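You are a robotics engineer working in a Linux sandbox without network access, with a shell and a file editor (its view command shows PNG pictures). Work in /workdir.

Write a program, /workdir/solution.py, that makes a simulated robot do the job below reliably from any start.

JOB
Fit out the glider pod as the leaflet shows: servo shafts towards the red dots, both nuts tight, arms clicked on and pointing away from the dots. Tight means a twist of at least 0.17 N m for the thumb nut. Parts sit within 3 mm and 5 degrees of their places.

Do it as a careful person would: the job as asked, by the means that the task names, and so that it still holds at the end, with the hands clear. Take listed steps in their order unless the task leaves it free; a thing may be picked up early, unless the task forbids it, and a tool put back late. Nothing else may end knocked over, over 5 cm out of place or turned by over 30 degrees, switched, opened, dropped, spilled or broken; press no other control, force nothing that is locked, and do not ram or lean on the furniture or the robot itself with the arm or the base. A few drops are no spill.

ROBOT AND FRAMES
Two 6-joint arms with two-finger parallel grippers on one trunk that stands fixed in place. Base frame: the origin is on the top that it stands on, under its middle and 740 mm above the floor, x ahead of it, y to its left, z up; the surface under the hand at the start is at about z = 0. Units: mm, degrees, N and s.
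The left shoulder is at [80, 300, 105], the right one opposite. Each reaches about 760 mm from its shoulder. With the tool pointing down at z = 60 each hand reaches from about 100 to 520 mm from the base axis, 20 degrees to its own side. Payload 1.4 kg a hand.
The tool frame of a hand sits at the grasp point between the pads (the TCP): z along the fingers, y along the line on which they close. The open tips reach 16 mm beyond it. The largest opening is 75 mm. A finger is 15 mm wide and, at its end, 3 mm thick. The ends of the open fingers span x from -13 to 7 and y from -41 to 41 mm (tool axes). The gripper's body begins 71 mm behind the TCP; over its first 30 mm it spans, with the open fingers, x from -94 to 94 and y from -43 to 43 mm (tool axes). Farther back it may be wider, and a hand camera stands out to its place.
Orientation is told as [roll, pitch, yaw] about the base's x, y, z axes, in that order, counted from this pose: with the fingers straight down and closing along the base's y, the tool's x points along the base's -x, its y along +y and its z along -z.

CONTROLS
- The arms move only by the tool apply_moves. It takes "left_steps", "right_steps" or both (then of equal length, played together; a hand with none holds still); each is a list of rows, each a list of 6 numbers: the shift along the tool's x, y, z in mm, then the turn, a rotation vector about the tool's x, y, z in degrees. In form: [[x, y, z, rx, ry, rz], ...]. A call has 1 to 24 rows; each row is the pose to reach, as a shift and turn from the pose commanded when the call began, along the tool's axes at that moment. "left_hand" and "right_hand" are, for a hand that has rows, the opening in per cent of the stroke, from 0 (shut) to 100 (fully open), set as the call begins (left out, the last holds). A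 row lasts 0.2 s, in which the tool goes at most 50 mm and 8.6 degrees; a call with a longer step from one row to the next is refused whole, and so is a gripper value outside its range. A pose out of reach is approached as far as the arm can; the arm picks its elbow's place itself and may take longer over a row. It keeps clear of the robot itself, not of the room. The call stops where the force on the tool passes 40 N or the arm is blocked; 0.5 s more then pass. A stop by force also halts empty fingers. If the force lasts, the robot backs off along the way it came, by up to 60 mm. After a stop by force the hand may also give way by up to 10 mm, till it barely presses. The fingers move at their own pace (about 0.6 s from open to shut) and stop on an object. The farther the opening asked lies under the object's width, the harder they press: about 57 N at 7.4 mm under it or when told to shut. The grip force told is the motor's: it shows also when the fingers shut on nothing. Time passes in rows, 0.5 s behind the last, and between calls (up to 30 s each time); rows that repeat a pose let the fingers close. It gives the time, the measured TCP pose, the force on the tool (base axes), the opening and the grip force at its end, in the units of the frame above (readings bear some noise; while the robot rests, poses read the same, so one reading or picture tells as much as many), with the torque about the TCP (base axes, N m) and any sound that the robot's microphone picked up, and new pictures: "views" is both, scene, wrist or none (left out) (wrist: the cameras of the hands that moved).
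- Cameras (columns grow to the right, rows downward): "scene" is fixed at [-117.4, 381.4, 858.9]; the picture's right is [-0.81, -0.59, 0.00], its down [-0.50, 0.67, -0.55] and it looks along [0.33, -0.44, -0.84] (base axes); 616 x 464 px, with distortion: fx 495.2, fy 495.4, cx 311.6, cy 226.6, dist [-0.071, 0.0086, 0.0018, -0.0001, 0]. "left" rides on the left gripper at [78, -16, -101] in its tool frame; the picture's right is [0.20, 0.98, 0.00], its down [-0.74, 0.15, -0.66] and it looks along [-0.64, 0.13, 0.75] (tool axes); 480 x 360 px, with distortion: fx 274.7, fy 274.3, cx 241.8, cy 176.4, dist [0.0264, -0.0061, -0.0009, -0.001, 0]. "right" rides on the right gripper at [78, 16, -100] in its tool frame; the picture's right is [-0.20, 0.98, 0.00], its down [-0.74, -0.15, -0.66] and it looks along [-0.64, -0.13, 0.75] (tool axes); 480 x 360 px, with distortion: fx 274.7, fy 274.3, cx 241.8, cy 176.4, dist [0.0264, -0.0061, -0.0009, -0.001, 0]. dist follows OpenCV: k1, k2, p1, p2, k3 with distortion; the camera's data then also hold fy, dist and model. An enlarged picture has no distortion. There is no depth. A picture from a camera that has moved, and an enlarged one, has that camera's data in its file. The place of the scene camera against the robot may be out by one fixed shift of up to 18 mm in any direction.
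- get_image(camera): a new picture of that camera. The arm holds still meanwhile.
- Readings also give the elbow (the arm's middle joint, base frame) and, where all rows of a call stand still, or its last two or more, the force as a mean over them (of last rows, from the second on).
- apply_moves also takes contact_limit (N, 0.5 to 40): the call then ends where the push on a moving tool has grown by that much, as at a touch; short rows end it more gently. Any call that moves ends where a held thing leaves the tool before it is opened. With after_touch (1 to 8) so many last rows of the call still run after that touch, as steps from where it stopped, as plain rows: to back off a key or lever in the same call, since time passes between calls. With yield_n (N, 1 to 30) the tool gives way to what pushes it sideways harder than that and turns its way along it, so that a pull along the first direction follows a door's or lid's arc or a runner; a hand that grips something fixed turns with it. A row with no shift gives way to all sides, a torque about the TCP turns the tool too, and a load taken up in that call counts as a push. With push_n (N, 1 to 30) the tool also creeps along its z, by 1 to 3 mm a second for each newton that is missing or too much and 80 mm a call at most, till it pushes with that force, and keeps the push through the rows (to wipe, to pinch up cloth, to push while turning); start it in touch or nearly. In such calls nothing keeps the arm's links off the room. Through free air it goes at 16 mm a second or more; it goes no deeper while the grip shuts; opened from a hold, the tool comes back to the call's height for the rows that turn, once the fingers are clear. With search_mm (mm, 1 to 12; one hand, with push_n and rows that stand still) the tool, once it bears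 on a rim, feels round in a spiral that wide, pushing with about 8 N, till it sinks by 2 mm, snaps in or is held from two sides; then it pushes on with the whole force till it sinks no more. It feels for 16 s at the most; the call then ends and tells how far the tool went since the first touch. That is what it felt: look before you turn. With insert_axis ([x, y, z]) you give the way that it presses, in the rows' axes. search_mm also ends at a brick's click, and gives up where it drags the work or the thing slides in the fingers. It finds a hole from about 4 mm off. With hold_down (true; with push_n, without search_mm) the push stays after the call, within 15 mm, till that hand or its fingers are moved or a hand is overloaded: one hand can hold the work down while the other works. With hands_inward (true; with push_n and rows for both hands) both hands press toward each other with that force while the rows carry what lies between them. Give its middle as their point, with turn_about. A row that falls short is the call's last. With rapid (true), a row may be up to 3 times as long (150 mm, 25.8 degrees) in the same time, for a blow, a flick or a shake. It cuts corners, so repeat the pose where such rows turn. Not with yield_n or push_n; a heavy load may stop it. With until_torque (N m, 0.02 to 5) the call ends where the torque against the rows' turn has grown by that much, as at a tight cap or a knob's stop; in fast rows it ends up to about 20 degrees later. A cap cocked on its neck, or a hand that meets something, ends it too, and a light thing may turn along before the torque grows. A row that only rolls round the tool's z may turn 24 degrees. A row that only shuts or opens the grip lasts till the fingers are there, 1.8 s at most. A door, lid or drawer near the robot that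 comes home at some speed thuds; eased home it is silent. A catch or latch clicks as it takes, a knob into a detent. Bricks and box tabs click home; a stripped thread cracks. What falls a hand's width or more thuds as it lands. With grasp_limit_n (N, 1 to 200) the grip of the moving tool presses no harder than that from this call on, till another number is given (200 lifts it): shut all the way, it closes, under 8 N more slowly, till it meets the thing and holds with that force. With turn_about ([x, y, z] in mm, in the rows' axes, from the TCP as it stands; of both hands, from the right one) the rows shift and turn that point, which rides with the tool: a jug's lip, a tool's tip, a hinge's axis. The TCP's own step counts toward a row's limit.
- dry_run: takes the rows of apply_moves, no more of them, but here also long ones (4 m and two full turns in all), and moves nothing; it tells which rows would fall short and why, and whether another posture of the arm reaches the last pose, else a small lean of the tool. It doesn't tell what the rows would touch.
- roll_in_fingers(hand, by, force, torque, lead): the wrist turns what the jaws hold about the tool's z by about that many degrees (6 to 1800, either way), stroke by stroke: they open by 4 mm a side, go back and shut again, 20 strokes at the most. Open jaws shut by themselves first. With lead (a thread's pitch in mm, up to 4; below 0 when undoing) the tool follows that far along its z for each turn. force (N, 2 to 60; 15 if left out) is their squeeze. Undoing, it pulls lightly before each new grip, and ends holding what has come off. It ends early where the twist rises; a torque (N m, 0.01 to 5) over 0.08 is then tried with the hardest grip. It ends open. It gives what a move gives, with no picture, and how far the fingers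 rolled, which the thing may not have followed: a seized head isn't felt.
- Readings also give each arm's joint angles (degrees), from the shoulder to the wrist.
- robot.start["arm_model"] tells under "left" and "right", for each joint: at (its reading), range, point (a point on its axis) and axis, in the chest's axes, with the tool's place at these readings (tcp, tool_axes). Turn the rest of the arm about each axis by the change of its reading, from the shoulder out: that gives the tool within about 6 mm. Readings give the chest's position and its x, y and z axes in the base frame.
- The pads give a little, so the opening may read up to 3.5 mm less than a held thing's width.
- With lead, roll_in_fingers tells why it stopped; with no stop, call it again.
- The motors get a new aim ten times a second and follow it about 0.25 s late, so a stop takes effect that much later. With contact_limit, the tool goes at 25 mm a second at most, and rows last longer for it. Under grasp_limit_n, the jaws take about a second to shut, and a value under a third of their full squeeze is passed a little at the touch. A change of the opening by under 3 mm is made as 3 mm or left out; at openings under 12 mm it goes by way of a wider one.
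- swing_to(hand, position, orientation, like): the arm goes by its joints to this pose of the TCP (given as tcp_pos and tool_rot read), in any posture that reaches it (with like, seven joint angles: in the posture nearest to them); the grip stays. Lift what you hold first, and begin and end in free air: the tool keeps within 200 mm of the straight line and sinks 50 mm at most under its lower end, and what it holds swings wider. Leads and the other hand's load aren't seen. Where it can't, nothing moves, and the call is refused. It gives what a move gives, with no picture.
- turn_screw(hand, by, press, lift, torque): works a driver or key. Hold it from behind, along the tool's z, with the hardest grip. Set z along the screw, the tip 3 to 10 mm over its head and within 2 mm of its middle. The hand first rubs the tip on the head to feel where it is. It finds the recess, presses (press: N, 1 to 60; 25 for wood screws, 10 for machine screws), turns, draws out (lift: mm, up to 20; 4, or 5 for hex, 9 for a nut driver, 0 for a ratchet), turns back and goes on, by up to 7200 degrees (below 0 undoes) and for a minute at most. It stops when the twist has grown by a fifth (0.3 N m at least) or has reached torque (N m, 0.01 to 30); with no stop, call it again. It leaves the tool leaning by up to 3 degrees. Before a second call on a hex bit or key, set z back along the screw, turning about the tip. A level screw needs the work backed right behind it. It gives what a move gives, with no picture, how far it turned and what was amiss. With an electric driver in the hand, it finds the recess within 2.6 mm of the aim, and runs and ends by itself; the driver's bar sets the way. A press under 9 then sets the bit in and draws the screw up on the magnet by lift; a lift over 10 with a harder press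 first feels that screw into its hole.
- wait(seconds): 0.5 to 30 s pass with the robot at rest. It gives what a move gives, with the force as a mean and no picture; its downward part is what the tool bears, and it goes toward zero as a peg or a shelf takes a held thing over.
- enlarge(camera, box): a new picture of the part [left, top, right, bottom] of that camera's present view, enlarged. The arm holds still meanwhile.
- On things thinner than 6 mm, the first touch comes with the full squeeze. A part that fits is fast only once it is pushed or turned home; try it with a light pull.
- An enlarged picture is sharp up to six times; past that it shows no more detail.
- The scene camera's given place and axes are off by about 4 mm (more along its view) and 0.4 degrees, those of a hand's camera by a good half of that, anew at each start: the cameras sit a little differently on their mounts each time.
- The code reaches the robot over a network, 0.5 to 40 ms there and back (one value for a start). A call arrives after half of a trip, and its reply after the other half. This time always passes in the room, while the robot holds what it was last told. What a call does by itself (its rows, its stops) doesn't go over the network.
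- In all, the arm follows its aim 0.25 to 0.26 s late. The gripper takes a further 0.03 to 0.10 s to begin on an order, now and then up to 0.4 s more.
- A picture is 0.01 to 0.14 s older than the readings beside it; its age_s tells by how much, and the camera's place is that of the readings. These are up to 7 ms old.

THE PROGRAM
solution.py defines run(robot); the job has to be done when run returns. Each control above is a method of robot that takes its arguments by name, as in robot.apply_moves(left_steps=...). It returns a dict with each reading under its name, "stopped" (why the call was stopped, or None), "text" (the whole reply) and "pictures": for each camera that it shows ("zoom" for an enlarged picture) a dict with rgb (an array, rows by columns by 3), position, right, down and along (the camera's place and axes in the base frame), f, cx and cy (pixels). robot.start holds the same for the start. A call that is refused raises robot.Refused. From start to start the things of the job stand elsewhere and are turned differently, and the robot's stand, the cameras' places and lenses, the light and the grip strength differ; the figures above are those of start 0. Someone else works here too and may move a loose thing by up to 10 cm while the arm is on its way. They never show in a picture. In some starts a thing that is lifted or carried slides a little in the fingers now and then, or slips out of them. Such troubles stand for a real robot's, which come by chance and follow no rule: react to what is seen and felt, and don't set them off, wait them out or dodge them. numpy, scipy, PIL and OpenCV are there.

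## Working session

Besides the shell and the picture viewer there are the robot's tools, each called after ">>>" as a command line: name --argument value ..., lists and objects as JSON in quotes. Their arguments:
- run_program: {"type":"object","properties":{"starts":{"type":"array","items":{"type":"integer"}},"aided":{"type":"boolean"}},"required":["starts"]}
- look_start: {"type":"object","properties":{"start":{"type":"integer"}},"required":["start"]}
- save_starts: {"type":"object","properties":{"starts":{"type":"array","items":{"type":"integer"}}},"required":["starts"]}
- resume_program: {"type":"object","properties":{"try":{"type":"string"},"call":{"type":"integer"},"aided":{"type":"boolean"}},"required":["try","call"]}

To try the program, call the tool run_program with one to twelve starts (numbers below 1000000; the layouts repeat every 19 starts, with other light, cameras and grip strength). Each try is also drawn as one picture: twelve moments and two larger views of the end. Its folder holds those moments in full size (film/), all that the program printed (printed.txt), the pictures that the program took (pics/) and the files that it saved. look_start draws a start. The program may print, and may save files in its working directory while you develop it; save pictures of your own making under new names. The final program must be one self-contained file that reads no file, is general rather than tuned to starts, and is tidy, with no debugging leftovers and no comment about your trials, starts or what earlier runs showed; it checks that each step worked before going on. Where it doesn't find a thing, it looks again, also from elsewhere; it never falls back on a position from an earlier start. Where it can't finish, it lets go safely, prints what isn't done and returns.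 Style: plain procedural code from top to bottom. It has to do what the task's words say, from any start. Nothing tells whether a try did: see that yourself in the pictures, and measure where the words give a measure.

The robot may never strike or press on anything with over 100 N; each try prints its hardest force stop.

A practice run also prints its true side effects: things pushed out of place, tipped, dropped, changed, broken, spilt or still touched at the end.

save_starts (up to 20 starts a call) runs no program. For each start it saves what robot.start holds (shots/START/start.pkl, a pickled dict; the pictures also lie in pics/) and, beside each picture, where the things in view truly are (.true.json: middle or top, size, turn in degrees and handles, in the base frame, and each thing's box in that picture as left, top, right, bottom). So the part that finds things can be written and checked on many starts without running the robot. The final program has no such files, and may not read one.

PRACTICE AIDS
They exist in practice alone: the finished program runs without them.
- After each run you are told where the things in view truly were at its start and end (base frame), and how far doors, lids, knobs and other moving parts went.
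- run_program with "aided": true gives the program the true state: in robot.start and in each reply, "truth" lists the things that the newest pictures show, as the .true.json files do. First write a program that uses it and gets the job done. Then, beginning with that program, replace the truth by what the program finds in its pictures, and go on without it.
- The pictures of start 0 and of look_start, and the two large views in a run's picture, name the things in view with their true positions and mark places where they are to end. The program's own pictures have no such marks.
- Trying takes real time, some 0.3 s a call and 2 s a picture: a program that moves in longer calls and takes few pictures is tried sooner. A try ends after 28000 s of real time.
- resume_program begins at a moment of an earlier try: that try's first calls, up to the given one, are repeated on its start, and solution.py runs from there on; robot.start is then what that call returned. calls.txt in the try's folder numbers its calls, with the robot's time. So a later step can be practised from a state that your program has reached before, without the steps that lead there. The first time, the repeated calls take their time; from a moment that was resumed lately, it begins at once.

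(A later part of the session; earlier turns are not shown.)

```bash
cd /workdir && cat src/a_base.py src/b_edges.py
```

```text
"""Fits out the glider pod: servos, clamp frame, thumb nuts, servo arms and battery.

Poses are 4 x 4 matrices in the base frame (mm). A hand has a read pose, which the motors report,
and a true pose, which is worked out from what its camera sees of the pod.
"""
from types import SimpleNamespace

import cv2
import numpy as np
from scipy.ndimage import maximum_filter1d
from scipy.optimize import least_squares
from scipy.spatial.transform import Rotation

inv, norm = np.linalg.inv, np.linalg.norm


# ---------------------------------------------------------------- poses

def shifted(x=0.0, y=0.0, z=0.0, rx=0.0, ry=0.0, rz=0.0):
    """The pose of a shift and a rotation vector in degrees."""
    pose = np.eye(4)
    pose[:3, :3] = cv2.Rodrigues(np.radians([rx, ry, rz]))[0]
    pose[:3, 3] = x, y, z
    return pose


def as_step(pose):
    """The six numbers that shifted() turns into this pose."""
    return np.r_[pose[:3, 3], Rotation.from_matrix(pose[:3, :3]).as_rotvec(degrees=True)]


def turned_about(point, turn):
    pose = shifted(0, 0, 0, *turn)
    pose[:3, 3] = point - pose[:3, :3] @ point
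    return pose


def carried(pose, points):
    return np.asarray(points, float) @ pose[:3, :3].T + pose[:3, 3]


def yaw_of(pose):
    return np.degrees(np.arctan2(pose[1, 0], pose[0, 0]))


def tilt_of(pose):
    return np.degrees(np.arccos(min(1.0, abs(pose[2, 2]))))


def levelled(pose):
    return shifted(*pose[:3, 3], rz=yaw_of(pose))


def raised(pose, height):
    return shifted(z=height) @ pose


def apart(one, other):
    """The level distance between two poses."""
    return norm(one[:2, 3] - other[:2, 3])


def wrapped(angle):
    return (angle + 180) % 360 - 180


DOWN = shifted(ry=180)   # the tool with its fingers down and its camera looking along +x


# ---------------------------------------------------------------- the arms' kinematics

CAMERA_PLACE = {"left": (78.3, -15.8, -100.7), "right": (78.3, 15.8, -100.7)}
# Spread of the errors: six joint offsets, four joints' sag, the base's shift and tilt, the camera's seat.
ERROR_SPREAD = np.r_[3, 1.5, 1.5, 2, 2, 2.5, 0.2, 0.3, 1.0, 1.0, 16, 16, 4, 0.8, 0.8, 1.5, 0.7, 1.0, [0.3] * 3]


def new_hand(start, name):
    model = start["arm_model"][name]
    real = [i for i, axis in enumerate(model["axis"]) if any(axis)]
    chest = np.array(start["chest position"])
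    axes = np.array(model["axis"])[real]
    tool = np.eye(4)
    tool[:3, :3] = Rotation.from_matrix(np.array(model["tool_axes"]).T).as_matrix()
    tool[:3, 3] = chest + model["tcp"]
    hand = SimpleNamespace(
        name=name, side=1 if name == "left" else -1, real=real, tool_at=tool,
        at=np.array(model["at"])[real], limits=np.array(model["range"])[real],
        points=np.array(model["point"])[real] + chest, axes=axes / norm(axes, axis=1)[:, None],
        errors=np.zeros(len(ERROR_SPREAD)), sightings=[], patch=np.eye(4), held=None)
    take_readings(hand, start)
    hand.mount = inv(hand.read) @ stated_camera(start["pictures"][name])
    hand.mount[:3, 3] = CAMERA_PLACE[name]
    return hand


def take_readings(hand, reply):
    hand.read = shifted(*reply[hand.name + "_tcp_pos"])
    hand.read[:3, :3] = Rotation.from_euler("xyz", reply[hand.name + "_tool_rot"], degrees=True).as_matrix()
    hand.read = hand.read @ DOWN
    hand.joints = np.array(reply[hand.name + "_joint angles"])[hand.real]
    hand.width = reply[hand.name + "_gripper_width"]
    if hand.held:
        hand.held.pose = true_tool(hand) @ hand.held.in_hand


def stated_camera(picture):
    pose = shifted(*picture["position"])
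    pose[:3, :3] = Rotation.from_matrix(np.c_[picture["right"], picture["down"], picture["along"]]).as_matrix()
    return pose


def chain(hand, joints):
    """The tool's pose at these joint angles, and a point on each joint's axis and its direction."""
    pose, points, axes = np.eye(4), [], []
    for point, axis, angle in zip(hand.points, hand.axes, joints - hand.at):
        points.append(pose[:3, :3] @ point + pose[:3, 3])
        axes.append(pose[:3, :3] @ axis)
        pose = pose @ turned_about(point, axis * angle)
    return pose @ hand.tool_at, np.array(points), np.array(axes)


def arm_error(posture, errors):
    """What takes a read pose to the true one in this posture, as chain() gives it."""
    tool, points, axes = posture
    weight_at = carried(tool, (-35, 0, -120))
    loads = np.cross(weight_at - points, (0, 0, -0.012))
    angles = errors[:6] + np.r_[0, errors[6:10], 0] * (loads * axes).sum(1)
    pose = shifted(*errors[10:13]) @ turned_about(points[0], (*errors[13:15], 0))
    for point, axis, angle in zip(points, axes, angles):
        pose = pose @ turned_about(point, axis * angle)
    return pose


def true_pose(hand, posture, read):
    return hand.patch @ arm_error(posture, hand.errors) @ read @ shifted(*hand.errors[15:])


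def true_tool(hand):
    return true_pose(hand, chain(hand, hand.joints), hand.read)


def bearing(hand, point):
    """The direction from the arm's base to a point, in degrees."""
    return np.degrees(np.arctan2(point[1] - hand.points[0, 1], point[0] - hand.points[0, 0]))


def solve(hand, pose, margin=3.0):
    """The joint angles that bring the true tool to this pose, or None where they come within the margin of a limit."""
    azimuth = bearing(hand, carried(pose, (-44, 0, 0)))
    roll = wrapped(yaw_of(pose @ DOWN) - azimuth)
    if abs(roll) > 150:
        return None
    joints = np.array([azimuth * hand.axes[0, 2], 25, 85, 60, 90, roll * hand.axes[5, 2]])
    for _ in range(10):
        tool, points, axes = posture = chain(hand, joints)
        now = true_pose(hand, posture, tool)
        miss = np.r_[pose[:3, 3] - now[:3, 3], np.degrees(cv2.Rodrigues(pose[:3, :3] @ now[:3, :3].T)[0][:, 0])]
        if abs(miss).max() < 0.1:
            inside = (joints > hand.limits[:, 0] + margin) & (joints < hand.limits[:, 1] - margin)
            return joints if inside.all() and 30 < joints[2] < 150 and 25 < joints[4] < 155 else None
        slopes = np.r_[np.radians(np.cross(axes, now[:3, 3] - points)).T, axes.T]
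        step = np.linalg.lstsq(slopes, miss, rcond=None)[0]
        joints = joints + step * min(1, 30 / abs(step).max())
    return None


def calibrate(hand):
    """Fits the arm's errors to all places where its camera was found to be."""
    def misses(errors):
        rows = [errors / ERROR_SPREAD]
        for posture, read, seen in hand.sightings:
            miss = as_step(inv(seen) @ arm_error(posture, errors) @ read @ shifted(*errors[15:]))
            rows.append(miss / (0.5, 0.5, 0.5, 0.2, 0.2, 0.15))
        return np.concatenate(rows)
    hand.errors = least_squares(misses, hand.errors, loss="soft_l1", f_scale=2.0, max_nfev=8).x
    hand.patch = np.eye(4)


# ---------------------------------------------------------------- the things' outlines
# An outline is a list of edge points: place, direction along and inward, the height of the edge where its
# wall faces the camera, and the mix of red, green, blue and yellowness that rises from the outside to the inside.
# A solid is a box: its pose and its half sizes.

BRIGHT, DARK, ANY = np.array([1, 1, 1, 0]) / 3, np.array([-1, -1, -1, 0]) / 3, np.zeros(4)
RED, BLUE, BRASS = np.array([0.8, -0.8, 0, 0]), np.array([-0.25, -0.25, 0.8, 0]), np.array([0.7, 0, -0.7, 0])
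YELLOW = np.array([0, 0, 0, 1])
DECK = 56.2
POCKETS = (-45, 0, 45)
STUDS = (-90, 90)
BAY = 152


def edge(start, end, height, colour, foot=None, gap=3.0):
    """Points along a level edge that has the inside on its left."""
    start, end = np.array(start, float), np.array(end, float)
    length = norm(end - start)
    count = max(2, round(length / gap))
    dx, dy = (end - start) / length
    return np.array([[*(start + (end - start) * (k + 0.5) / count), height, dx, dy, 0, -dy, dx, 0,
                      height if foot is None else foot, *colour] for k in range(count)])


def polygon(corners, height, colour, foot=None, gap=3.0):
    return np.vstack([edge(a, b, height, colour, foot, gap) for a, b in zip(corners, corners[1:] + corners[:1])])


def box_corners(x, y, half_x, half_y):
    return [(x - half_x, y - half_y), (x + half_x, y - half_y), (x + half_x, y + half_y), (x - half_x, y + half_y)]


def circle(x, y, radius, height, colour, foot=None, count=12, arc=(0, 360)):
    angles = np.radians(arc[0] + (arc[1] - arc[0]) * (np.arange(count) + 0.5) / count)
    return np.array([[x + radius * c, y + radius * s, height, -s, c, 0, -c, -s, 0,
                      height if foot is None else foot, *colour] for c, s in zip(np.cos(angles), np.sin(angles))])


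def ridge(corners, inward, colour, gap=2.0):
    """Points along a line through corners in space."""
    rows = []
    for start, end in zip(np.array(corners[:-1], float), np.array(corners[1:], float)):
        count = max(2, round(norm(end - start) / gap))
        for k in range(count):
            point = start + (end - start) * (k + 0.5) / count
            rows.append([*point, *(end - start) / norm(end - start), *inward, point[2], *colour])
    return np.array(rows)


def solid(xs, ys, zs):
    limits = np.array([xs, ys, zs], float)
    return shifted(*limits.mean(1)), abs(limits[:, 1] - limits[:, 0]) / 2


def solids_at(kind, pose):
    return [(pose @ place, half) for place, half in SOLIDS[kind]]


def finger_outline(width):
    rows = []
    for side in (-1, 1):
        back = [(6.5, side * (width / 2 + y), z) for y, z in ((3.25, 12.4), (5.65, -0.7), (7.9, -12.1), (13.2, -24.6))]
        pad = [(x, side * width / 2, z) for x, z in ((4.5, 15), (-4.3, 14.9), (-6.1, 13), (-16.5, 1.4), (-23.5, -8.4))]
        rows += [ridge(back, (0, -side, 0), DARK), ridge(pad, (0, side, 0), DARK)]
    return np.vstack(rows)


def finger_sections(width, side):
    """The corners of a finger's cross-sections from its tip up, in the tool frame."""
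    return np.array([[(x, side * (width / 2 + y), z) for x in (6.5, rear) for y in (0, thick)]
                     for z, rear, thick in ((15, -5.5, 3), (2, -17, 5.5), (-12, -29, 8), (-25, -42, 13), (-42, -62, 24),
                                            (-52, -94, 30), (-72, -94, 30))])


def pod_outline():
    rows = [polygon(box_corners(0, BAY, 18.4, 30), DECK, DARK, gap=5),
            polygon(box_corners(0, 2.5, 35, 112.5), DECK, BLUE, gap=8)]
    for y in POCKETS:
        rows += [polygon(box_corners(0, y, 20.3, 10.3), DECK, DARK), circle(31, y, 2.6, DECK, RED, count=8)]
    return np.vstack(rows + [circle(0, y, 7, DECK + 1.5, BLUE, DECK) for y in STUDS])


def servo_outline():
    rows = [polygon(box_corners(-7.95, 0, 9.55, 8.05), 39.1, BRIGHT, gap=2), circle(10.1, 0, 2.45, 45.3, BRASS, 41.7, count=10)]
    for end in (-1, 1):
        rows += [circle(end * 24, y, 1.85, 29.4, BRASS, count=8) for y in (-4.8, 4.8)]
        for height, up in ((10.7, 1), (20.6, -1)):
            rows += [ridge([(-17, end * 10.1, height), (17, end * 10.1, height)], (0, 0, up), BLUE, 5),
                     ridge([(end * 20.1, -7, height), (end * 20.1, 7, height)], (0, 0, up), BLUE, 5)]
    return np.vstack(rows)


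def frame_outline():
    corners = [(64, -28), (101, -11), (101, 11), (64, 28)]
    rows = [polygon(corners + [(-x, -y) for x, y in corners], 4, RED, 0, gap=6)]
    rows += [polygon(box_corners(x, 0, 10.65, 20.65), 0, -RED, 4, gap=4) for x in POCKETS]
    return np.vstack(rows + [circle(x, 0, 3, 4, DARK, count=8) for x in STUDS])


def nut_outline():
    return np.vstack([circle(0, 0, 12, 13, YELLOW, 5.4, count=32), circle(0, 0, 2.85, 13, ANY)])


def arm_outline():
    rows = [circle(0, 0, 5.8, 9.7, BRIGHT, 0, count=14, arc=(-120, 120)), edge((-27, 1), (-27, -1), 9.5, BRIGHT, 6.5),
            edge((-6, 4.55), (-23, 2.9), 9.5, BRIGHT, 6.5, gap=2), edge((-23, -2.9), (-6, -4.55), 9.5, BRIGHT, 6.5, gap=2)]
    return np.vstack(rows + [circle(x, 0, 0.8, 9.5, DARK, count=4) for x in (-12, -16, -20, -24)])


def battery_outline():
    rows = []
    for end in (-1, 1):
        rows += [edge((end * 21, -end * 6), (end * 21, end * 6), 29, BRIGHT, gap=1.2),
                 edge((end * 18, end * 8.85), (-end * 18, end * 8.85), 29, BRIGHT, gap=2.5)]
    return np.vstack(rows)


OUTLINES = {"pod": pod_outline(), "servo": servo_outline(), "frame": frame_outline(), "nut": nut_outline(),
            "arm": arm_outline(), "battery": battery_outline()}
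SOLIDS = {
    "pod": [solid((-38, 38), (-135, 185), (0, DECK)), solid((-24, 24), (-182, 236), (0, 50)), solid((-56, 56), (-137, 182), (0, 14)),
            solid((-56, 56), (-107, -83), (0, 46)), solid((-56, 56), (88, 112), (0, 46))]
    + [solid((-2.5, 2.5), (y - 2.5, y + 2.5), (DECK, DECK + 18.5)) for y in STUDS],
    "servo": [solid((-20, 20), (-10, 10), (0, 39)), solid((-27, 27), (-8.8, 8.8), (26.8, 29.4)),
              solid((8.5, 11.5), (-1.5, 1.5), (39, 45))],
    "frame": [solid((end * x0, end * x1), (-y, y), (0, 4)) for end in (-1, 1)
              for x0, x1, y in ((9, 36, 28), (54, 70, 28), (70, 86, 22), (86, 101, 15))]
    + [solid((-66, 66), (side * 19, side * 29), (0, 4)) for side in (-1, 1)],
    "nut": [solid((-9, 9), (-9, 9), (0, 13))],
    "arm": [solid((-4.5, 4.5), (-4.5, 4.5), (0, 9.5)), solid((-26, 0), (-3, 3), (6.5, 9.5))],
    "battery": [solid((-26, 26), (-14.5, 14.5), (0, 29))],
}
```

```bash
cd /workdir && cat src/e_find.py
```

```text
# ---------------------------------------------------------------- looking

STATIONS = [(0, 270, 150, 0), (-20, 170, 150, -50), (20, 170, 150, -50), (40, 270, 150, -50), (60, 270, 150, 0),
            (70, 170, 150, 100), (20, 170, 150, 50), (-20, 170, 150, 100)]


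def look(job, hand, point=None, half=40):
    """The view of the hand's camera and, with a point, the part within half mm of it enlarged."""
    take_readings(hand, job.robot.wait(seconds=0.5))
    tool = true_tool(hand)
    views = [new_view(job.robot.get_image(camera=hand.name)["pictures"][hand.name], tool @ hand.mount)]
    if point is not None:
        seen = carried(inv(views[0].camera), point)
        size = np.clip(half * views[0].fx / max(seen[2], 50), 30, 150) * np.array([4 / 3, 1])
        middle = np.clip(pixels(views[0], seen), size, np.array(views[0].rgb.shape[1::-1]) - 1 - size)
        box = [int(value) for value in (*(middle - size), *(middle + size))]
        views.append(new_view(job.robot.enlarge(camera=hand.name, box=box)["pictures"]["zoom"], views[0].camera))
    for view in views:
        view.hidden = covered_by_hand(view, tool, hand.width)
        view.hand, view.posture, view.read = hand, chain(hand, hand.joints), hand.read
    return views


def find_mount(job, hand):
    """Finds where the camera sits on the gripper from the open fingers in its pictures."""
    views = []
    for inward, radius, height, roll in STATIONS[:3]:
        travel(job, hand, station(hand, inward, radius, height, roll), opening=75)
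        views += look(job, hand, carried(true_tool(hand), (0, 0, 0)), 45)
    for view in views:
        view.camera, view.hidden = hand.mount, None
    fingers = fit(views, finger_outline(hand.width), np.eye(4), (4, 4, 5, 0.3, 0.3, 0.3), 7)
    if fingers.share < 0.4:
        raise Unfinished("the %s camera doesn't show the fingers" % hand.name)
    hand.mount = inv(fingers.pose) @ hand.mount


def survey(job, hand, turned=0):
    """Views of the table from all stations."""
    views = []
    park_other(job, hand)
    for inward, radius, height, roll in STATIONS:
        if travel(job, hand, station(hand, inward + turned, radius, height, roll), opening=4):
            views += look(job, hand)
    park(job, hand)
    return views


# ---------------------------------------------------------------- the pod as the arms' common measure

def new_thing(kind, pose, state, lie=None):
    """A thing that is doubtful, loose, held or fitted."""
    return SimpleNamespace(kind=kind, pose=pose, state=state, lie=lie, score=0, in_hand=None)


def forget(job, thing):
    job.things = [other for other in job.things if other is not thing]


def landmarks(job):
    """The outline of the pod with all that is fitted to it."""
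    rows = []
    for thing in job.things:
        if thing.state == "fitted":
            part, place = OUTLINES[thing.kind].copy(), inv(job.pod.pose) @ thing.pose
            part[:, 9] += place[2, 3]
            part[:, 0:3] = carried(place, part[:, 0:3])
            part[:, 3:9] = (part[:, 3:9].reshape(-1, 3) @ place[:3, :3].T).reshape(-1, 6)
            rows.append(part)
    return np.vstack(rows)


def note_sighting(job, view, pod_seen):
    """Keeps where the hand was for a view that showed the pod at this pose."""
    tool = job.pod.pose @ inv(pod_seen) @ view.camera @ inv(view.hand.mount)
    view.hand.sightings = view.hand.sightings[-24:] + [(view.posture, view.read, tool)]


def refresh(views):
    """Gives the views the camera poses that the arms' errors, as now known, lead to."""
    for view in views:
        view.camera = true_pose(view.hand, view.posture, view.read) @ view.hand.mount


def relocate(job, views, reach=3.0):
    """Corrects the hand's true pose by where its views show the pod. Tells whether they do."""
    hand = views[0].hand
    pod = fit(views, landmarks(job), job.pod.pose, (2, 2, 2, 0.5, 0.5, 0.5), reach, solids_of(job.things),
              inv(job.pod.pose) @ true_tool(hand))
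    if pod.share < 0.55 or pod.hits < 60:
        return False
    note_sighting(job, views[0], pod.pose)
    hand.patch = job.pod.pose @ inv(pod.pose) @ hand.patch
    refresh(views)
    if hand.held:
        hand.held.pose = true_tool(hand) @ hand.held.in_hand
    return True


def pods_in(views):
    """For each view that shows the pod, the view and the pod's pose in it."""
    found = []
    for view in views:
        fits = [one for one in spot(view, "pod", 0, (10, 10, 15, 4, 4, 8)) if one.share > 0.7 and one.hits > 100]
        if fits:
            found.append((view, max(fits, key=lambda one: one.hits).pose))
    return found


def find_pod(job, views):
    found = pods_in(views)
    if not found:
        return False
    first = found[0][1]
    x, y, _, _, _, turn = np.median([as_step(inv(levelled(first)) @ levelled(pose)) for _, pose in found], 0)
    job.pod = new_thing("pod", shifted(*first[:2, 3], rz=yaw_of(first)) @ shifted(x, y, rz=turn), "fitted")
    job.things.append(job.pod)
    for view, pose in found:
        note_sighting(job, view, pose)
    return True


def measure_arm(job, hand):
    """Shows the pod to the hand's camera in several postures and works out the arm's errors from that."""
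    views = []
    calibrate(hand)
    for along, roll, lean in ((60, -55, 0), (-40, -90, 0), (0, -20, 20), (-60, 15, 0), (40, 55, 0), (80, 90, 15), (0, 30, 0)):
        point = carried(job.pod.pose, (0, along * hand.side, 128))
        azimuth = bearing(hand, point)
        pose = shifted(*point, rz=azimuth) @ shifted(ry=-lean) @ shifted(rz=-hand.side * roll) @ DOWN
        if travel(job, hand, lifted(hand, pose, 110), opening=75):
            views += look(job, hand)
            for view, seen in pods_in(views[-1:]):
                if apart(seen, job.pod.pose) < 40:
                    note_sighting(job, view, seen)
                    calibrate(hand)
    if len(hand.sightings) < 3:
        raise Unfinished("the %s camera doesn't find the pod" % hand.name)
    park(job, hand)
    return views


# ---------------------------------------------------------------- the loose things and the room between them

# The share of its outline that must show: to be sure of a thing from afar, and to know it again from near.
SURE = {"servo": 0.66, "frame": 0.75, "battery": 0.88, "nut": 0.68, "arm": 0.85}
KNOWN = {"servo": 0.54, "frame": 0.62, "battery": 0.75, "nut": 0.5, "arm": 0.64}
RESTS = {"frame": 16, "arm": 16}   # the height of the holders that these wait on


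def set_heights(job, heights):
    job.heights, job.wide_heights = heights, widened(heights, 8)
    job.free_distance = CELL * cv2.distanceTransform((heights == 0).astype(np.uint8), cv2.DIST_L2, 3)


def strike_off(job, thing):
    """Takes a thing off the map, leaving what it rested on."""
    under = np.any([footprint(pose, half + 12) for pose, half in solids_at(thing.kind, thing.pose)], 0)
    rest = thing.pose[2, 3] * (thing.pose[2, 3] > 9 and not thing.lie)
    job.clear[LEVELS >= rest] |= under
    set_heights(job, np.where(under, np.minimum(job.heights, rest), job.heights))


def map_table(job, views):
    """Maps how high things stand on the table, which is where no view sees through to it, and where the leaflet is."""
    cells = np.indices(MAP_SHAPE).transpose(1, 2, 0) * CELL + MAP_CORNER
    for view in views:
        rgb = cv2.GaussianBlur(view.rgb, (0, 0), 1.0)
        table = cv2.erode(table_colour(rgb).astype(np.uint8), np.ones((7, 7), np.uint8))
        for k, level in enumerate(LEVELS):
            seen = carried(inv(view.camera), np.dstack([cells, np.full(MAP_SHAPE, level)]))
            uv = pixels(view, seen).astype(np.float32)
            shown = (seen[..., 2] > 50) & (norm(seen, axis=2) < 600) & in_sight(view, uv)
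            job.shown[k] |= shown
            job.clear[k] |= shown & (cv2.remap(table, uv, None, cv2.INTER_NEAREST) > 0)
            if not level:
                job.bright |= shown & (cv2.remap(rgb, uv, None, cv2.INTER_LINEAR)[..., 0] > 135)
    filled = job.shown & ~job.clear
    filled[3:] = np.logical_and.accumulate(filled[3:])   # nothing floats higher than this
    set_heights(job, np.where(job.shown[0], (filled * (LEVELS[:, None, None] + 5.0)).max(0), LEVELS[-1] + 5))
    strike_off(job, job.pod)   # its solids tell its shape better
    pod_x, pod_y = job.pod.pose[:2, 3]
    sheet = job.bright & filled[0] & (cells[..., 0] > pod_x + 170) & (abs(cells[..., 1] - pod_y) < 300)
    sheet = cv2.morphologyEx(sheet.astype(np.uint8), cv2.MORPH_CLOSE, np.ones((3, 3), np.uint8))
    sheet = cv2.morphologyEx(sheet, cv2.MORPH_OPEN, np.ones((7, 13), np.uint8))
    if sheet.any():
        cv2.fillConvexPoly(sheet, cv2.convexHull(cv2.findNonZero(sheet)), 1)
        job.leaflet_distance = CELL * cv2.distanceTransform(1 - np.maximum.accumulate(sheet), cv2.DIST_L2, 3)


def settled(view, kind, pose):
    """A level pose for a fitted one. The size of a nut or an arm tells its distance poorly: what it rests on tells it better."""
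    ring = pixels(view, carried(inv(view.camera) @ pose, circle(0, 0, 15, 13, ANY, count=24)[:, :3]))
    ring = ring[in_sight(view, ring)].astype(int)
    bare, height = table_colour(view.rgb)[ring[:, 1], ring[:, 0]].sum() >= 18, pose[2, 3]
    if kind == "arm" and not 8 < height < DECK or kind == "nut" and (bare or height < 0):
        rest = DECK + 15.5 if kind == "arm" and height > 8 else 0
        sight = carried(pose, (0, 0, 13)) - view.camera[:3, 3]
        pose = shifted(*sight * (np.clip(height, rest - 2, rest + 1) - height) / sight[2]) @ pose
    return levelled(pose)


def spot_anywhere(job, view, kind):
    """The fits of this kind on its holder and, where the map shows nothing that could bear it, on the table."""
    if kind not in RESTS:
        return spot(view, kind)
    return [one for floor in (RESTS[kind], 0) for one in spot(view, kind, floor)
            if (on_map(job.heights, one.pose[:3, 3]) > 10) == (floor > 0) or kind == "frame" and floor]


def notice(job, views):
    """Adds the loose things that the views show to those known."""
    for view in views:
        for kind in SURE:
            for one in spot_anywhere(job, view, kind):
                if one.share < SURE[kind] - 0.14 or one.hits < 0.45 * len(OUTLINES[kind]):
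                    continue
                same = [t for t in job.things if t.kind == kind and apart(t.pose, one.pose) < (32 if t.lie else 16)]
                if not same:
                    same = [new_thing(kind, one.pose, "doubtful")]
                    job.things += same
                thing, score = same[0], one.hits * one.share / norm(view.camera[:3, 3] - one.pose[:3, 3])
                if thing.state == "doubtful" and one.share > SURE[kind]:
                    thing.state, thing.score = "loose", 0
                if thing.state in ("doubtful", "loose") and score > thing.score:
                    thing.pose, thing.score = settled(view, kind, one.pose), score


def circle_round(job, hand, point, height, opening):
    """The views of a point from three sides."""
    park_other(job, hand)
    views = []
    for roll in (-75, 0, 75):
        end = lifted(hand, shifted(*point[:2], height, rz=bearing(hand, point) + roll) @ shifted(-45) @ DOWN)
        if end is None or clearance(job, carried(posed(hand, end), hand_points(75))) < 12:
            continue
        if passable(job, hand, np.linspace(hand.joints, end, 7)[1:]) and travel(job, hand, end, opening):
            views.append(look(job, hand, point, 55))
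    return views


def examine(job, hand, kind, point, views):
    """Looks closely, where the hand can, at what the views show at this point; and adds it to the things if it is of this kind."""
    views = [enlarged for _, enlarged in circle_round(job, hand, point, 110, 75)] or views
    one = lie_at(views, kind, point)
    if one.share < (0.55 if one.lie else 0.3) or on_map(job.heights, carried(one.pose, CENTRES[kind])) > 0:
        return
    if not one.lie:   # its outline tells better than its shape which way round it stands
        fits = [fit(views, OUTLINES[kind], guess, (3, 3, 2, 0.05, 0.05, 8), 4, solids_at(kind, guess))
                for guess in (one.pose, one.pose @ shifted(rz=180))]
        one.pose = levelled(max(fits, key=lambda fitted: fitted.hits).pose)
    job.things = [thing for thing in job.things if thing.state != "doubtful" or apart(thing.pose, one.pose) > 25]
    job.things.append(new_thing(kind, one.pose, "loose", one.lie))
    job.things[-1].score = np.inf


def search(job, hand, kind, views):
    """Examines what the views show of this kind's colour and shape where the table was bare, and notices the rest."""
    tried = []
    for view in views if kind in LIES else []:
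        for point in blobs(view, kind):
            known = clearance(job, point[None]) < 8 or behind(point[None], view.camera[:3, 3], solids_of(job.things))[0]
            if known or on_map(job.heights, point) > 0 or any(norm(point - other) < 20 for other in tried):
                continue
            tried.append(point)
            showing = [other for other in views if shows(other, point)][:4] or [view]
            one = lie_at(showing, kind, point)
            if one.share > 0.3:
                examine(job, hand, kind, carried(one.pose, CENTRES[kind]), showing)
    notice(job, views)


def look_around(job, hand, thing):
    """Finds out where and how a thing lies that has got away, or may have tumbled."""
    if thing.lie or thing.kind in LIES and thing.pose[2, 3] < 6:
        forget(job, thing)
        if thing.state == "loose":
            strike_off(job, thing)
    point = thing.pose[:3, 3] * (1, 1, 0)
    search(job, hand, thing.kind, [whole for whole, _ in circle_round(job, hand, point, 135, 4)])


def take_stock(job):
    """Finds the pod, measures both arms against it, and finds the parts."""
    views = []
    for hand in job.hands:
        find_mount(job, hand)
        views += survey(job, hand)
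    if not find_pod(job, views):
        views += [view for hand in job.hands for view in survey(job, hand, 12)]
        if not find_pod(job, views):
            raise Unfinished("the pod is not to be seen")
    for hand in job.hands:
        views += measure_arm(job, hand)
    refresh(views)
    map_table(job, views)
    notice(job, views)
```

```bash
cd /workdir && cat src/f_handle.py
```

```text
# ---------------------------------------------------------------- choosing a grip

# For each kind: the tool's turn on it, its width there, the fingertips' height on it and how little that grip is liked.
GRIPS = {
    "servo": [(0, 20, 29.5, 0), (180, 20, 29.5, 1), (90, 54, 20, 3), (270, 54, 20, 3)],
    "frame": [(0, 56, -1, 0), (180, 56, -1, 0)],
    "nut": [(turn, 24, 4.5, 0) for turn in range(0, 360, 20)],
    "arm": [(0, 11.6, 4.5, 0), (180, 11.6, 4.5, 4)],
    "battery": [(0, 29, 19, 0), (180, 29, 19, 0), (90, 52, 19, 3), (270, 52, 19, 3)],
}
# For a tumbled thing's x, y and z axes: the point between pads that close along it, and its width there.
PINCHES = {
    "servo": [((0, 0, 28), 54), ((0, 0, 22), 20), ((-7, 0, 19.5), 39)],
    "nut": [((0, 0, 9.2), 24), ((0, 0, 9.2), 24), ((0, 0, 6.5), 13)],
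    "arm": [((-10.5, 0, 8), 33), ((0, 0, 5), 11.6), ((0, 0, 5), 10)],
    "battery": [((0, 0, 14.5), 52), ((0, 0, 14.5), 29), ((0, 0, 14.5), 29)],
}
COUNTS = {"servo": 3, "frame": 1, "nut": 2, "arm": 3, "battery": 1}
HEIGHTS = {"servo": 46, "frame": 4, "nut": 13, "arm": 10, "battery": 29}
DEPTHS = {"servo": 27, "frame": 17, "nut": 12.5, "arm": 4.5, "battery": 16}   # from the first touch to its place
SHUT, WIDEST = 3, 61   # under the one opening the fingers are empty, over the other they jam between the pod's sides
FLAT = ("nut", "arm", "battery")   # one view can't tell their depth from their tilt: both are kept unless they have slid
TURNS = {"servo": [0], "frame": [0, 180], "nut": range(0, 360, 20), "arm": [0], "battery": [0, 180]}


def goals(pod):
    """The leaflet's steps: each part's kind and its pose on the pod."""
    steps = [("servo", shifted(0, y, DECK - 27.1)) for y in POCKETS] + [("frame", shifted(z=DECK + 2.2, rz=90))]
    steps += [("nut", shifted(0, y, DECK + 6.1)) for y in STUDS] + [("arm", shifted(10.1, y, DECK + 14.5)) for y in POCKETS]
    return [(kind, pod @ pose) for kind, pose in steps + [("battery", shifted(0, BAY, DECK - 16, rz=90))]]


def grips_for(kind, spare):
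    """The grips on an upright thing, with the fingers opened so many mm wider than it."""
    grips = []
    for turn, width, height, cost in GRIPS[kind]:
        for lean in [0, 12, -12, 24, -24, 34] + [-37] * (kind == "nut"):
            pose = shifted(z=height + 0.08 * abs(lean), rz=turn) @ shifted(ry=-lean) @ shifted(z=15) @ DOWN
            grips.append(SimpleNamespace(pose=pose, lean=lean, width=width, opening=min(75, width + spare),
                                         over=HEIGHTS[kind] - height + 8, play=2, cost=cost + abs(lean) / 5))
    return sorted(grips, key=lambda grip: grip.cost)


def tumbled_grips(kind, lie, spare):
    """The grips that close along a level axis of a tumbled thing, with the pads' lowest corner under it."""
    pose, grips = at_rest(kind, lie.turn), []
    top = carried(pose, np.vstack(SHAPES[kind]))[:, 2].max()
    for axis, (point, width) in zip(pose[:3, :3].T, PINCHES[kind]):
        x, y, z = carried(pose, point)
        tips, heading = max(0.8, z - 7), np.degrees(np.arctan2(axis[1], axis[0]))
        for turn in (heading - 90, heading + 90) if abs(axis[2]) < 0.1 else ():
            for lean in (0, 15, -15, 25, -25, 34, -34, 42, 50):
                tool = shifted(x, y, tips, rz=turn) @ shifted(ry=-lean) @ DOWN @ shifted(-np.clip(lean / 6, -4.4, 4.4), 0, -15)
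                grips.append(SimpleNamespace(pose=inv(pose) @ tool, lean=lean, width=width, opening=min(75, width + spare),
                                             over=top - tips + 8, play=7, cost=abs(lean) / 10 + width / 20))
    return grips


def touches(thing):
    """The ways to set the shut fingers' tips on top of a thing."""
    x, y, _ = carried(thing.pose, CENTRES[thing.kind])
    top = carried(thing.pose, np.vstack(SHAPES[thing.kind]))[:, 2].max()
    return [SimpleNamespace(pose=inv(thing.pose) @ shifted(x, y, top, rz=turn) @ shifted(ry=-lean) @ shifted(z=15) @ DOWN,
                            lean=lean, width=0, opening=4, over=15, cost=abs(lean) / 10)
            for turn in range(0, 360, 30) for lean in (0, 20, -20, -38)]


def reaches(hand, tool, lift, margin):
    return solve(hand, raised(tool, lift), margin) is not None and solve(hand, tool, margin + 1) is not None


def allowed(job, hand, tool, grip):
    """Tells whether the robot would take the open fingers down to this pose and a little past it, with its other arm out of the way."""
    if min(norm(tool[:2, 3] - place) for place in [(0, 0)] + [one.points[0, :2] for one in job.hands]) > 240:
        return True
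    park_other(job, hand)
    if abs(hand.width - grip.opening) > 3 and not hand.held:
        travel(job, hand, lifted(hand, true_tool(hand)), grip.opening)
    over, near, end = lifted(hand, tool), solve(hand, raised(tool, grip.over), 0), solve(hand, shifted(-2, 0, -2) @ tool, 0)
    return all(joints is not None for joints in (over, near, end)) and passable(
        job, hand, [*np.linspace(hand.joints, over, 7)[1:], *np.linspace(over, near, 4)[1:], end])


def pick_cost(job, hand, thing, pose, grip, margin=2.5, most=np.inf):
    """How awkward it is to take the thing at this pose with this grip; infinite where it can't be done, or passes the most."""
    tool, points = pose @ grip.pose, hand_points(grip.opening)
    points, rear = carried(tool, points), carried(tool, points[points[:, 2] < -20])
    low = points[points[:, 2] < 10]
    clutter = max(0, 5 - on_map(job.free_distance, low).min()) if len(low) else 0
    eye = carried(raised(tool, grip.over), CAMERA_PLACE[hand.name])
    unseen = behind(carried(pose, OUTLINES[thing.kind][:, :3]), eye, solids_at("pod", job.pod.pose)).mean() if pose[2, 3] < 30 else 0
    cost = 0.5 * clutter + 0.6 * np.clip((on_map(job.wide_heights, rear) - rear[:, 2]).max(), 0, 10) + 8 * unseen
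    if rear[:, 2].min() < 1.5 or cost > most or not reaches(hand, tool, grip.over, margin):
        return np.inf
    room = clearance(job, points, thing)
    cost += 0.8 * max(0, 10 - room)
    return grip.cost + cost if room > 1 and cost <= most and allowed(job, hand, tool, grip) else np.inf


def fitting_pose(job, hand, thing, goal, grip, margin=2.5):
    """The goal, turned as the thing's shape allows, that this hand and grip reach best; or None."""
    if thing.kind == "nut" and grip.lean or thing.kind == "servo" and grip.width > 20:
        return None
    poses = [goal @ shifted(rz=turn) for turn in TURNS[thing.kind]]
    poses.sort(key=lambda pose: abs(wrapped(yaw_of(pose @ grip.pose @ DOWN) - bearing(hand, goal[:3, 3]))))
    tool = poses[0] @ grip.pose
    if reaches(hand, tool, max(DEPTHS[thing.kind] + 6, grip.over), margin) and clearance(job, carried(tool, BODY)) > 5:
        return poses[0]
    return None


def free_places(job, thing, middle):
    """Places on the table with room for the thing; those near a middle and with room to spare come first."""
    places = np.array([(x, y, 0) for x in range(90, 480, 15) for y in range(-420, 421, 15)], float)
    room = np.minimum(on_map(job.free_distance, places) - (27 if thing.kind in ("nut", "arm") else 37),
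                      clearances(job, places + (0, 0, 10), thing) - 42)
    chosen = []
    for k in np.argsort(norm(places - middle, axis=1) - 1.5 * np.minimum(room, 25)):
        if room[k] > 0 and all(norm(places[k] - other) > 40 for other in chosen):
            chosen.append(places[k])
    return chosen


def failures(job, hand, tool):
    """How often this hand has failed with the part when it came from this side."""
    return sum(other is hand and norm(as_step(inv(tool) @ pose)[3:]) < 11 for other, pose in job.tried)


def ranked(job, thing, pose, grips, most=np.inf):
    """The cost, hand and grip of all that can take the thing at this pose, the best first; what has failed counts less."""
    holds = [(pick_cost(job, hand, thing, pose, grip, most=most) + 3 * failures(job, hand, pose @ grip.pose), hand, grip)
             for hand in job.hands for grip in grips]
    return sorted((one for one in holds if one[0] < np.inf), key=lambda one: one[0])


def put_downs(job, thing, holds, turn, places):
    """The ways to take the thing by one of these holds and set it down at one of the places with this turn from upright."""
    resting = at_rest(thing.kind, turn)
    for place in places:
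        for cost, hand, grip in holds:
            for roll in (0, 45, -45, 70, -70, 95, -95):
                pose = shifted(*place, rz=bearing(hand, place) + roll - yaw_of(resting @ grip.pose @ DOWN)) @ resting
                if pick_cost(job, hand, thing, pose, grip, 4, 2.9) < np.inf:
                    yield SimpleNamespace(thing=thing, hand=hand, grip=grip, pose=pose, aim="stop", cost=cost + 20)


def plan_turn(job, thing, spare):
    """How to turn a tumbled thing toward upright; failing that, how to bring it where there is room, or the other hand gets it."""
    grips, after = tumbled_grips(thing.kind, thing.lie, spare), thing.lie.after
    turning = [grip for grip in grips if carried(at_rest(thing.kind, after) @ grip.pose, hand_points(75))[:, 2].min() > -1.5]
    places, passing = free_places(job, thing, thing.pose[:3, 3]), None
    spins = range(0, 360, 30) if thing.kind == "nut" and tilt_of(thing.pose) < 1 else [0]   # upside down, it is alike from all sides
    for pose in [thing.pose @ shifted(rz=spin) for spin in spins]:
        for way in put_downs(job, thing, ranked(job, thing, pose, turning, 3), after, places):
            thing.pose = pose
            return way
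    holds = ranked(job, thing, thing.pose, grips)
    holds = [next(one for one in holds if one[1] is hand) for hand in job.hands if any(one[1] is hand for one in holds)]
    for way in put_downs(job, thing, holds, thing.lie.turn, places):
        if any(put_downs(job, thing, ranked(job, thing, way.pose, turning, 1.5), after, places)):
            return way
        if not passing and len(holds) == 1 and any(hand is not way.hand for _, hand, _ in ranked(job, thing, way.pose, grips, 1.5)):
            passing = way
    return passing


def plan_carry(job, thing, goal, spare):
    """How to bring an upright thing to the goal; failing that, to where it can be gripped for that, or at least more easily."""
    grips = grips_for(thing.kind, spare)
    holds = ranked(job, thing, thing.pose, grips)
    for cost, hand, grip in holds:
        pose = fitting_pose(job, hand, thing, goal, grip)
        if pose is not None:
            return SimpleNamespace(thing=thing, hand=hand, grip=grip, pose=pose, aim="fit", cost=cost)
    if thing.kind == "frame":
        return None
    plain, passing = [grip for grip in grips if not grip.lean], None
    fitting = [(hand, grip) for hand in job.hands for grip in plain if fitting_pose(job, hand, thing, goal, grip, 4) is not None]
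    places = free_places(job, thing, (thing.pose[:3, 3] + goal[:3, 3]) / 2 - (60, 0, 0))
    for way in put_downs(job, thing, holds[:3], (0, 0, 0), places):
        if any(pick_cost(job, hand, thing, way.pose, grip, 7, 3) < 3.5 for hand, grip in fitting):
            return way
        if not passing and holds[0][0] > 3 and any(pick_cost(job, way.hand, thing, way.pose, grip, 7, 1) < 2 for grip in plain):
            passing = way
    return passing


def plan_drag(job, thing):
    """How to draw a thing that the fingers can't get round over the table, into the open."""
    centre, corners = carried(thing.pose, CENTRES[thing.kind]) * (1, 1, 0), carried(thing.pose, np.vstack(SHAPES[thing.kind]))
    holds, least = ranked(job, thing, thing.pose, touches(thing)), min(3, clearance(job, corners, thing) - 1)
    for place in free_places(job, thing, centre):
        shifts = np.linspace(0, place - centre, 8)[1:]
        open_way = clearance(job, np.vstack([corners + shift for shift in shifts]), thing) > least
        if 25 < norm(place - centre) < 130 and open_way and not on_map(job.heights, centre + shifts[3:]).any():
            for cost, hand, grip in holds[:6]:
                if all(pick_cost(job, hand, thing, shifted(*shift) @ thing.pose, grip) < np.inf for shift in shifts[::3]):
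                    return SimpleNamespace(thing=thing, hand=hand, grip=grip, pose=shifted(*place - centre) @ thing.pose,
                                           aim="drag", cost=cost + 60)
    return None


def plan(job, thing, goal):
    """How to go on with the thing: hand, grip, the pose to bring it to, and whether that is to fit, stop or drag it there."""
    for spare, cost in ((19, 0), (9, 10)):
        way = plan_turn(job, thing, spare) if thing.lie and thing.lie.after else plan_carry(job, thing, goal, spare)
        if way:
            way.cost += cost
            return way
    on_table = thing.lie or thing.kind in LIES and thing.pose[2, 3] < 6
    return plan_drag(job, thing) if on_table and thing.state == "loose" else None


# ---------------------------------------------------------------- picking up and putting down

def middle_of(thing):
    return carried(thing.pose, (0, 0, 0.7 * HEIGHTS[thing.kind]))


def find_tumbled(view, thing):
    """Corrects a tumbled thing's pose across the line of sight. Tells whether it is where it was thought to be."""
    if not shows(view, middle_of(thing)):
        return True
    one = aligned(ballots_for([view], thing.kind)[0], thing.kind, thing.pose)
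    if one.share < 0.4 or norm(one.pose[:3, 3] - thing.pose[:3, 3]) > 8:
        return False
    thing.pose = one.pose
    return True


def find_again(job, hand, thing):
    """Looks closely at a loose thing and corrects its pose. Tells whether it is where it was thought to be."""
    views = look(job, hand, middle_of(thing), 75 if thing.kind == "frame" else 38)
    if thing.lie:
        return find_tumbled(views[1], thing)
    guesses = [(thing.pose, 4), (thing.pose, 8)]
    for one in spot_anywhere(job, views[0], thing.kind):
        turn = yaw_of(inv(one.pose) @ thing.pose)
        if apart(one.pose, thing.pose) < 15 and (thing.kind == "nut" or abs(turn) < 15):
            guesses.append((levelled(one.pose) @ shifted(rz=turn if thing.kind == "nut" else 0), 2))
    fits = [fit(views, OUTLINES[thing.kind], guess, (5, 5, 4, 0.05, 0.05, 8), reach, solids_at(thing.kind, guess))
            for guess, reach in guesses]
    best = max(fits, key=lambda one: one.hits)
    if best.share > KNOWN[thing.kind] and best.hits > 0.5 * len(OUTLINES[thing.kind]):
        thing.pose, thing.state, thing.score = settled(views[1], thing.kind, best.pose), "loose", np.inf
        return True
    forget(job, thing)
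    return False


def find_held(hand, views):
    """Corrects how the held thing sits in the fingers, down which it may have slid. Tells whether it is there."""
    thing = hand.held
    views = [SimpleNamespace(**{**vars(view), "hidden": None}) for view in views]
    pivot = inv(thing.in_hand) @ shifted(z=10)
    tries = [(0, (3, 0.6, 3, 0.7, 4, 0.7), 2.5, 4)]
    if thing.kind in FLAT:
        tries = [(0, (1, 1, 0.02, 0.1, 0.05, 4), 2.5, 1.2), (0, (3, 1, 3, 0.3, 4, 4), 3, 4)]
    best, needed = None, KNOWN[thing.kind] - 0.16
    for sunk, spread, reach, shift in tries + [(sunk, (4, 1, 4, 1, 8, 4), 6, 20) for sunk in (0, 6)]:
        guess = raised(thing.pose, -sunk)
        one = fit(views, OUTLINES[thing.kind], guess, spread, reach, solids_at(thing.kind, guess), pivot)
        moved = one.pose[:3, 3] - thing.pose[:3, 3]
        if one.share > needed and norm(moved) < shift and moved[2] < 4:
            best, needed = one.pose, one.share + 0.2
    if best is not None:
        thing.pose, thing.in_hand = best, inv(true_tool(hand)) @ best
    return best is not None


def holding(hand, grip):
    return grip.width - 5 < hand.width < grip.width + 3


def hover(job, hand, tool, grip):
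    """Takes the other arm out of the way and this open hand high over a pose. Tells whether it got there."""
    park_other(job, hand)
    calibrate(hand)
    return travel(job, hand, lifted(hand, tool), grip.opening)


def come_near(job, hand, tool, grip):
    """Takes the fingers to just above what they are to grip at this pose. Tells whether they got there."""
    over = solve(hand, raised(tool, grip.over), 1)
    return over is not None and follow(job, hand, between(hand, hand.joints, over))


def grasp(job, hand, tool, grip):
    """Lowers the fingers to this pose and shuts them, anew if they end too high or too low. Tells whether they hold."""
    glide(job, hand, raised(tool, 5), 8)
    for _ in range(4):
        glide(job, hand, tool, 3)
        if norm(true_tool(hand)[:3, 3] - tool[:3, 3]) > grip.play + 3:
            break
        stand(job, hand, 1, 0)
        found = holding(hand, grip)
        if found and abs(true_tool(hand)[2, 3] - tool[2, 3]) < grip.play:
            return True
        stand(job, hand, 1, grip.opening)
        if not found:
            break
    rise(job, hand, grip.over + 6)
    return False


def approach(job, way):
    """Brings the fingers close over the thing, by sight. Tells whether it is there."""
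    thing, hand, grip = way.thing, way.hand, way.grip
    if not hover(job, hand, thing.pose @ grip.pose, grip):
        return False
    _, down, depth = carried(inv(true_tool(hand) @ hand.mount), middle_of(thing))
    if abs(down) < 0.52 * depth and not thing.lie and not find_again(job, hand, thing):
        return False
    for _ in range(3):
        if not come_near(job, hand, thing.pose @ grip.pose, grip) or not find_again(job, hand, thing):
            return False
        if apart(true_tool(hand), thing.pose @ grip.pose) < 3:
            return True
    return False


def drag(job, way):
    """Presses lightly on the thing and draws it over the table."""
    thing, hand = way.thing, way.hand
    if approach(job, way):
        strike_off(job, thing)
        glide(job, hand, thing.pose @ way.grip.pose, 3)
        push(job, hand, 4)
        tool, thing.pose = true_tool(hand), way.pose
        end = shifted(*(way.pose @ way.grip.pose - tool)[:2, 3]) @ tool
        glide(job, hand, end, 6, push_n=4, insert_axis=(-tool[2, :3]).tolist())
        ease_off(job, hand)
        rise(job, hand, way.grip.over)


def lift_off(job, hand, tool, grip):
    """Lifts the held thing over this pose, or lets go where it is fast to something. Tells whether it came along."""
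    gripped_at = true_tool(hand)[2, 3]
    glide(job, hand, raised(tool, grip.over + 2), 6)
    if true_tool(hand)[2, 3] < gripped_at + 4:
        let_go(job, hand, grip)
        return False
    return holding(hand, grip)


def pick(job, way):
    """Takes the thing and lifts it a little. Tells whether the hand holds it."""
    thing, hand, grip = way.thing, way.hand, way.grip
    if not approach(job, way):
        return False
    way.origin, tool = thing.pose, thing.pose @ grip.pose
    if not grasp(job, hand, tool, grip):
        return False
    strike_off(job, thing)
    thing.state, thing.in_hand, hand.held = "held", inv(true_tool(hand)) @ thing.pose, thing
    thing.in_hand[1, 3] = inv(grip.pose)[1, 3]   # the fingers have centred it
    if thing.lie and not thing.lie.after:
        thing.lie = None
    return lift_off(job, hand, tool, grip) and (bool(thing.lie) or find_held(hand, look(job, hand, middle_of(thing), 45)))


def let_go(job, hand, grip):
    """Opens the fingers and takes them up off the thing."""
    if hand.held:
        hand.held.state, hand.held = "loose", None
    stand(job, hand, 1, min(grip.width + 12, WIDEST))
    above = raised(true_tool(hand), grip.over + 8)
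    for _ in range(3):
        glide(job, hand, above, 6)
        if true_tool(hand)[2, 3] > above[2, 3] - 6:
            break


def swing_down(job, hand):
    """Lets a servo arm that stands on its tip swing between lightly shut fingers, till its hub is on the table."""
    pose, path = hand.held.pose, [true_tool(hand)]
    hub, tip = carried(pose, [(0, 0, 5), (-27, 0, 8)])
    for angle in range(12, 73, 12):   # the hand leans less as it sinks
        shift = carried(turned_about(tip, angle * pose[:3, 1]), hub) - hub - (0, 0, 3)
        path.append(shifted(*shift) @ turned_about(hub, -0.4 * angle * pose[:3, 1]) @ path[0])
    stand(job, hand, 3, 0, grasp_limit_n=3)
    trace(job, hand, path, 3)
    stand(job, hand, 1, hand.width + 8, grasp_limit_n=200)


def put_down(job, way, pose):
    """Sets the held thing down at this pose, unless the hand lands on something first. Tells whether it is upright there."""
    thing, hand = way.thing, way.hand
    if not travel(job, hand, solve(hand, raised(pose @ way.grip.pose, way.grip.over), 0.5)) or hand.width < SHUT:
        return False
    if not thing.lie:
        find_held(hand, look(job, hand, middle_of(thing), 45))
    tool = pose @ inv(thing.in_hand)
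    if not glide(job, hand, raised(tool, 5), 6) and hand.width < SHUT:
        return False
    glide(job, hand, raised(tool, -4), 2)
    if true_tool(hand)[2, 3] > tool[2, 3] + 6 and pose is not way.origin:
        set_heights(job, np.maximum(job.heights, 5.0 * footprint(pose, np.full(3, 10))))   # this place isn't chosen again
        rise(job, hand, way.grip.over)
        return False
    if thing.kind == "arm" and pose[2, 0] > 0.9:
        swing_down(job, hand)
    let_go(job, hand, way.grip)
    if thing.lie:
        return False
    thing.pose = levelled(thing.pose)
    return find_again(job, hand, thing)
```

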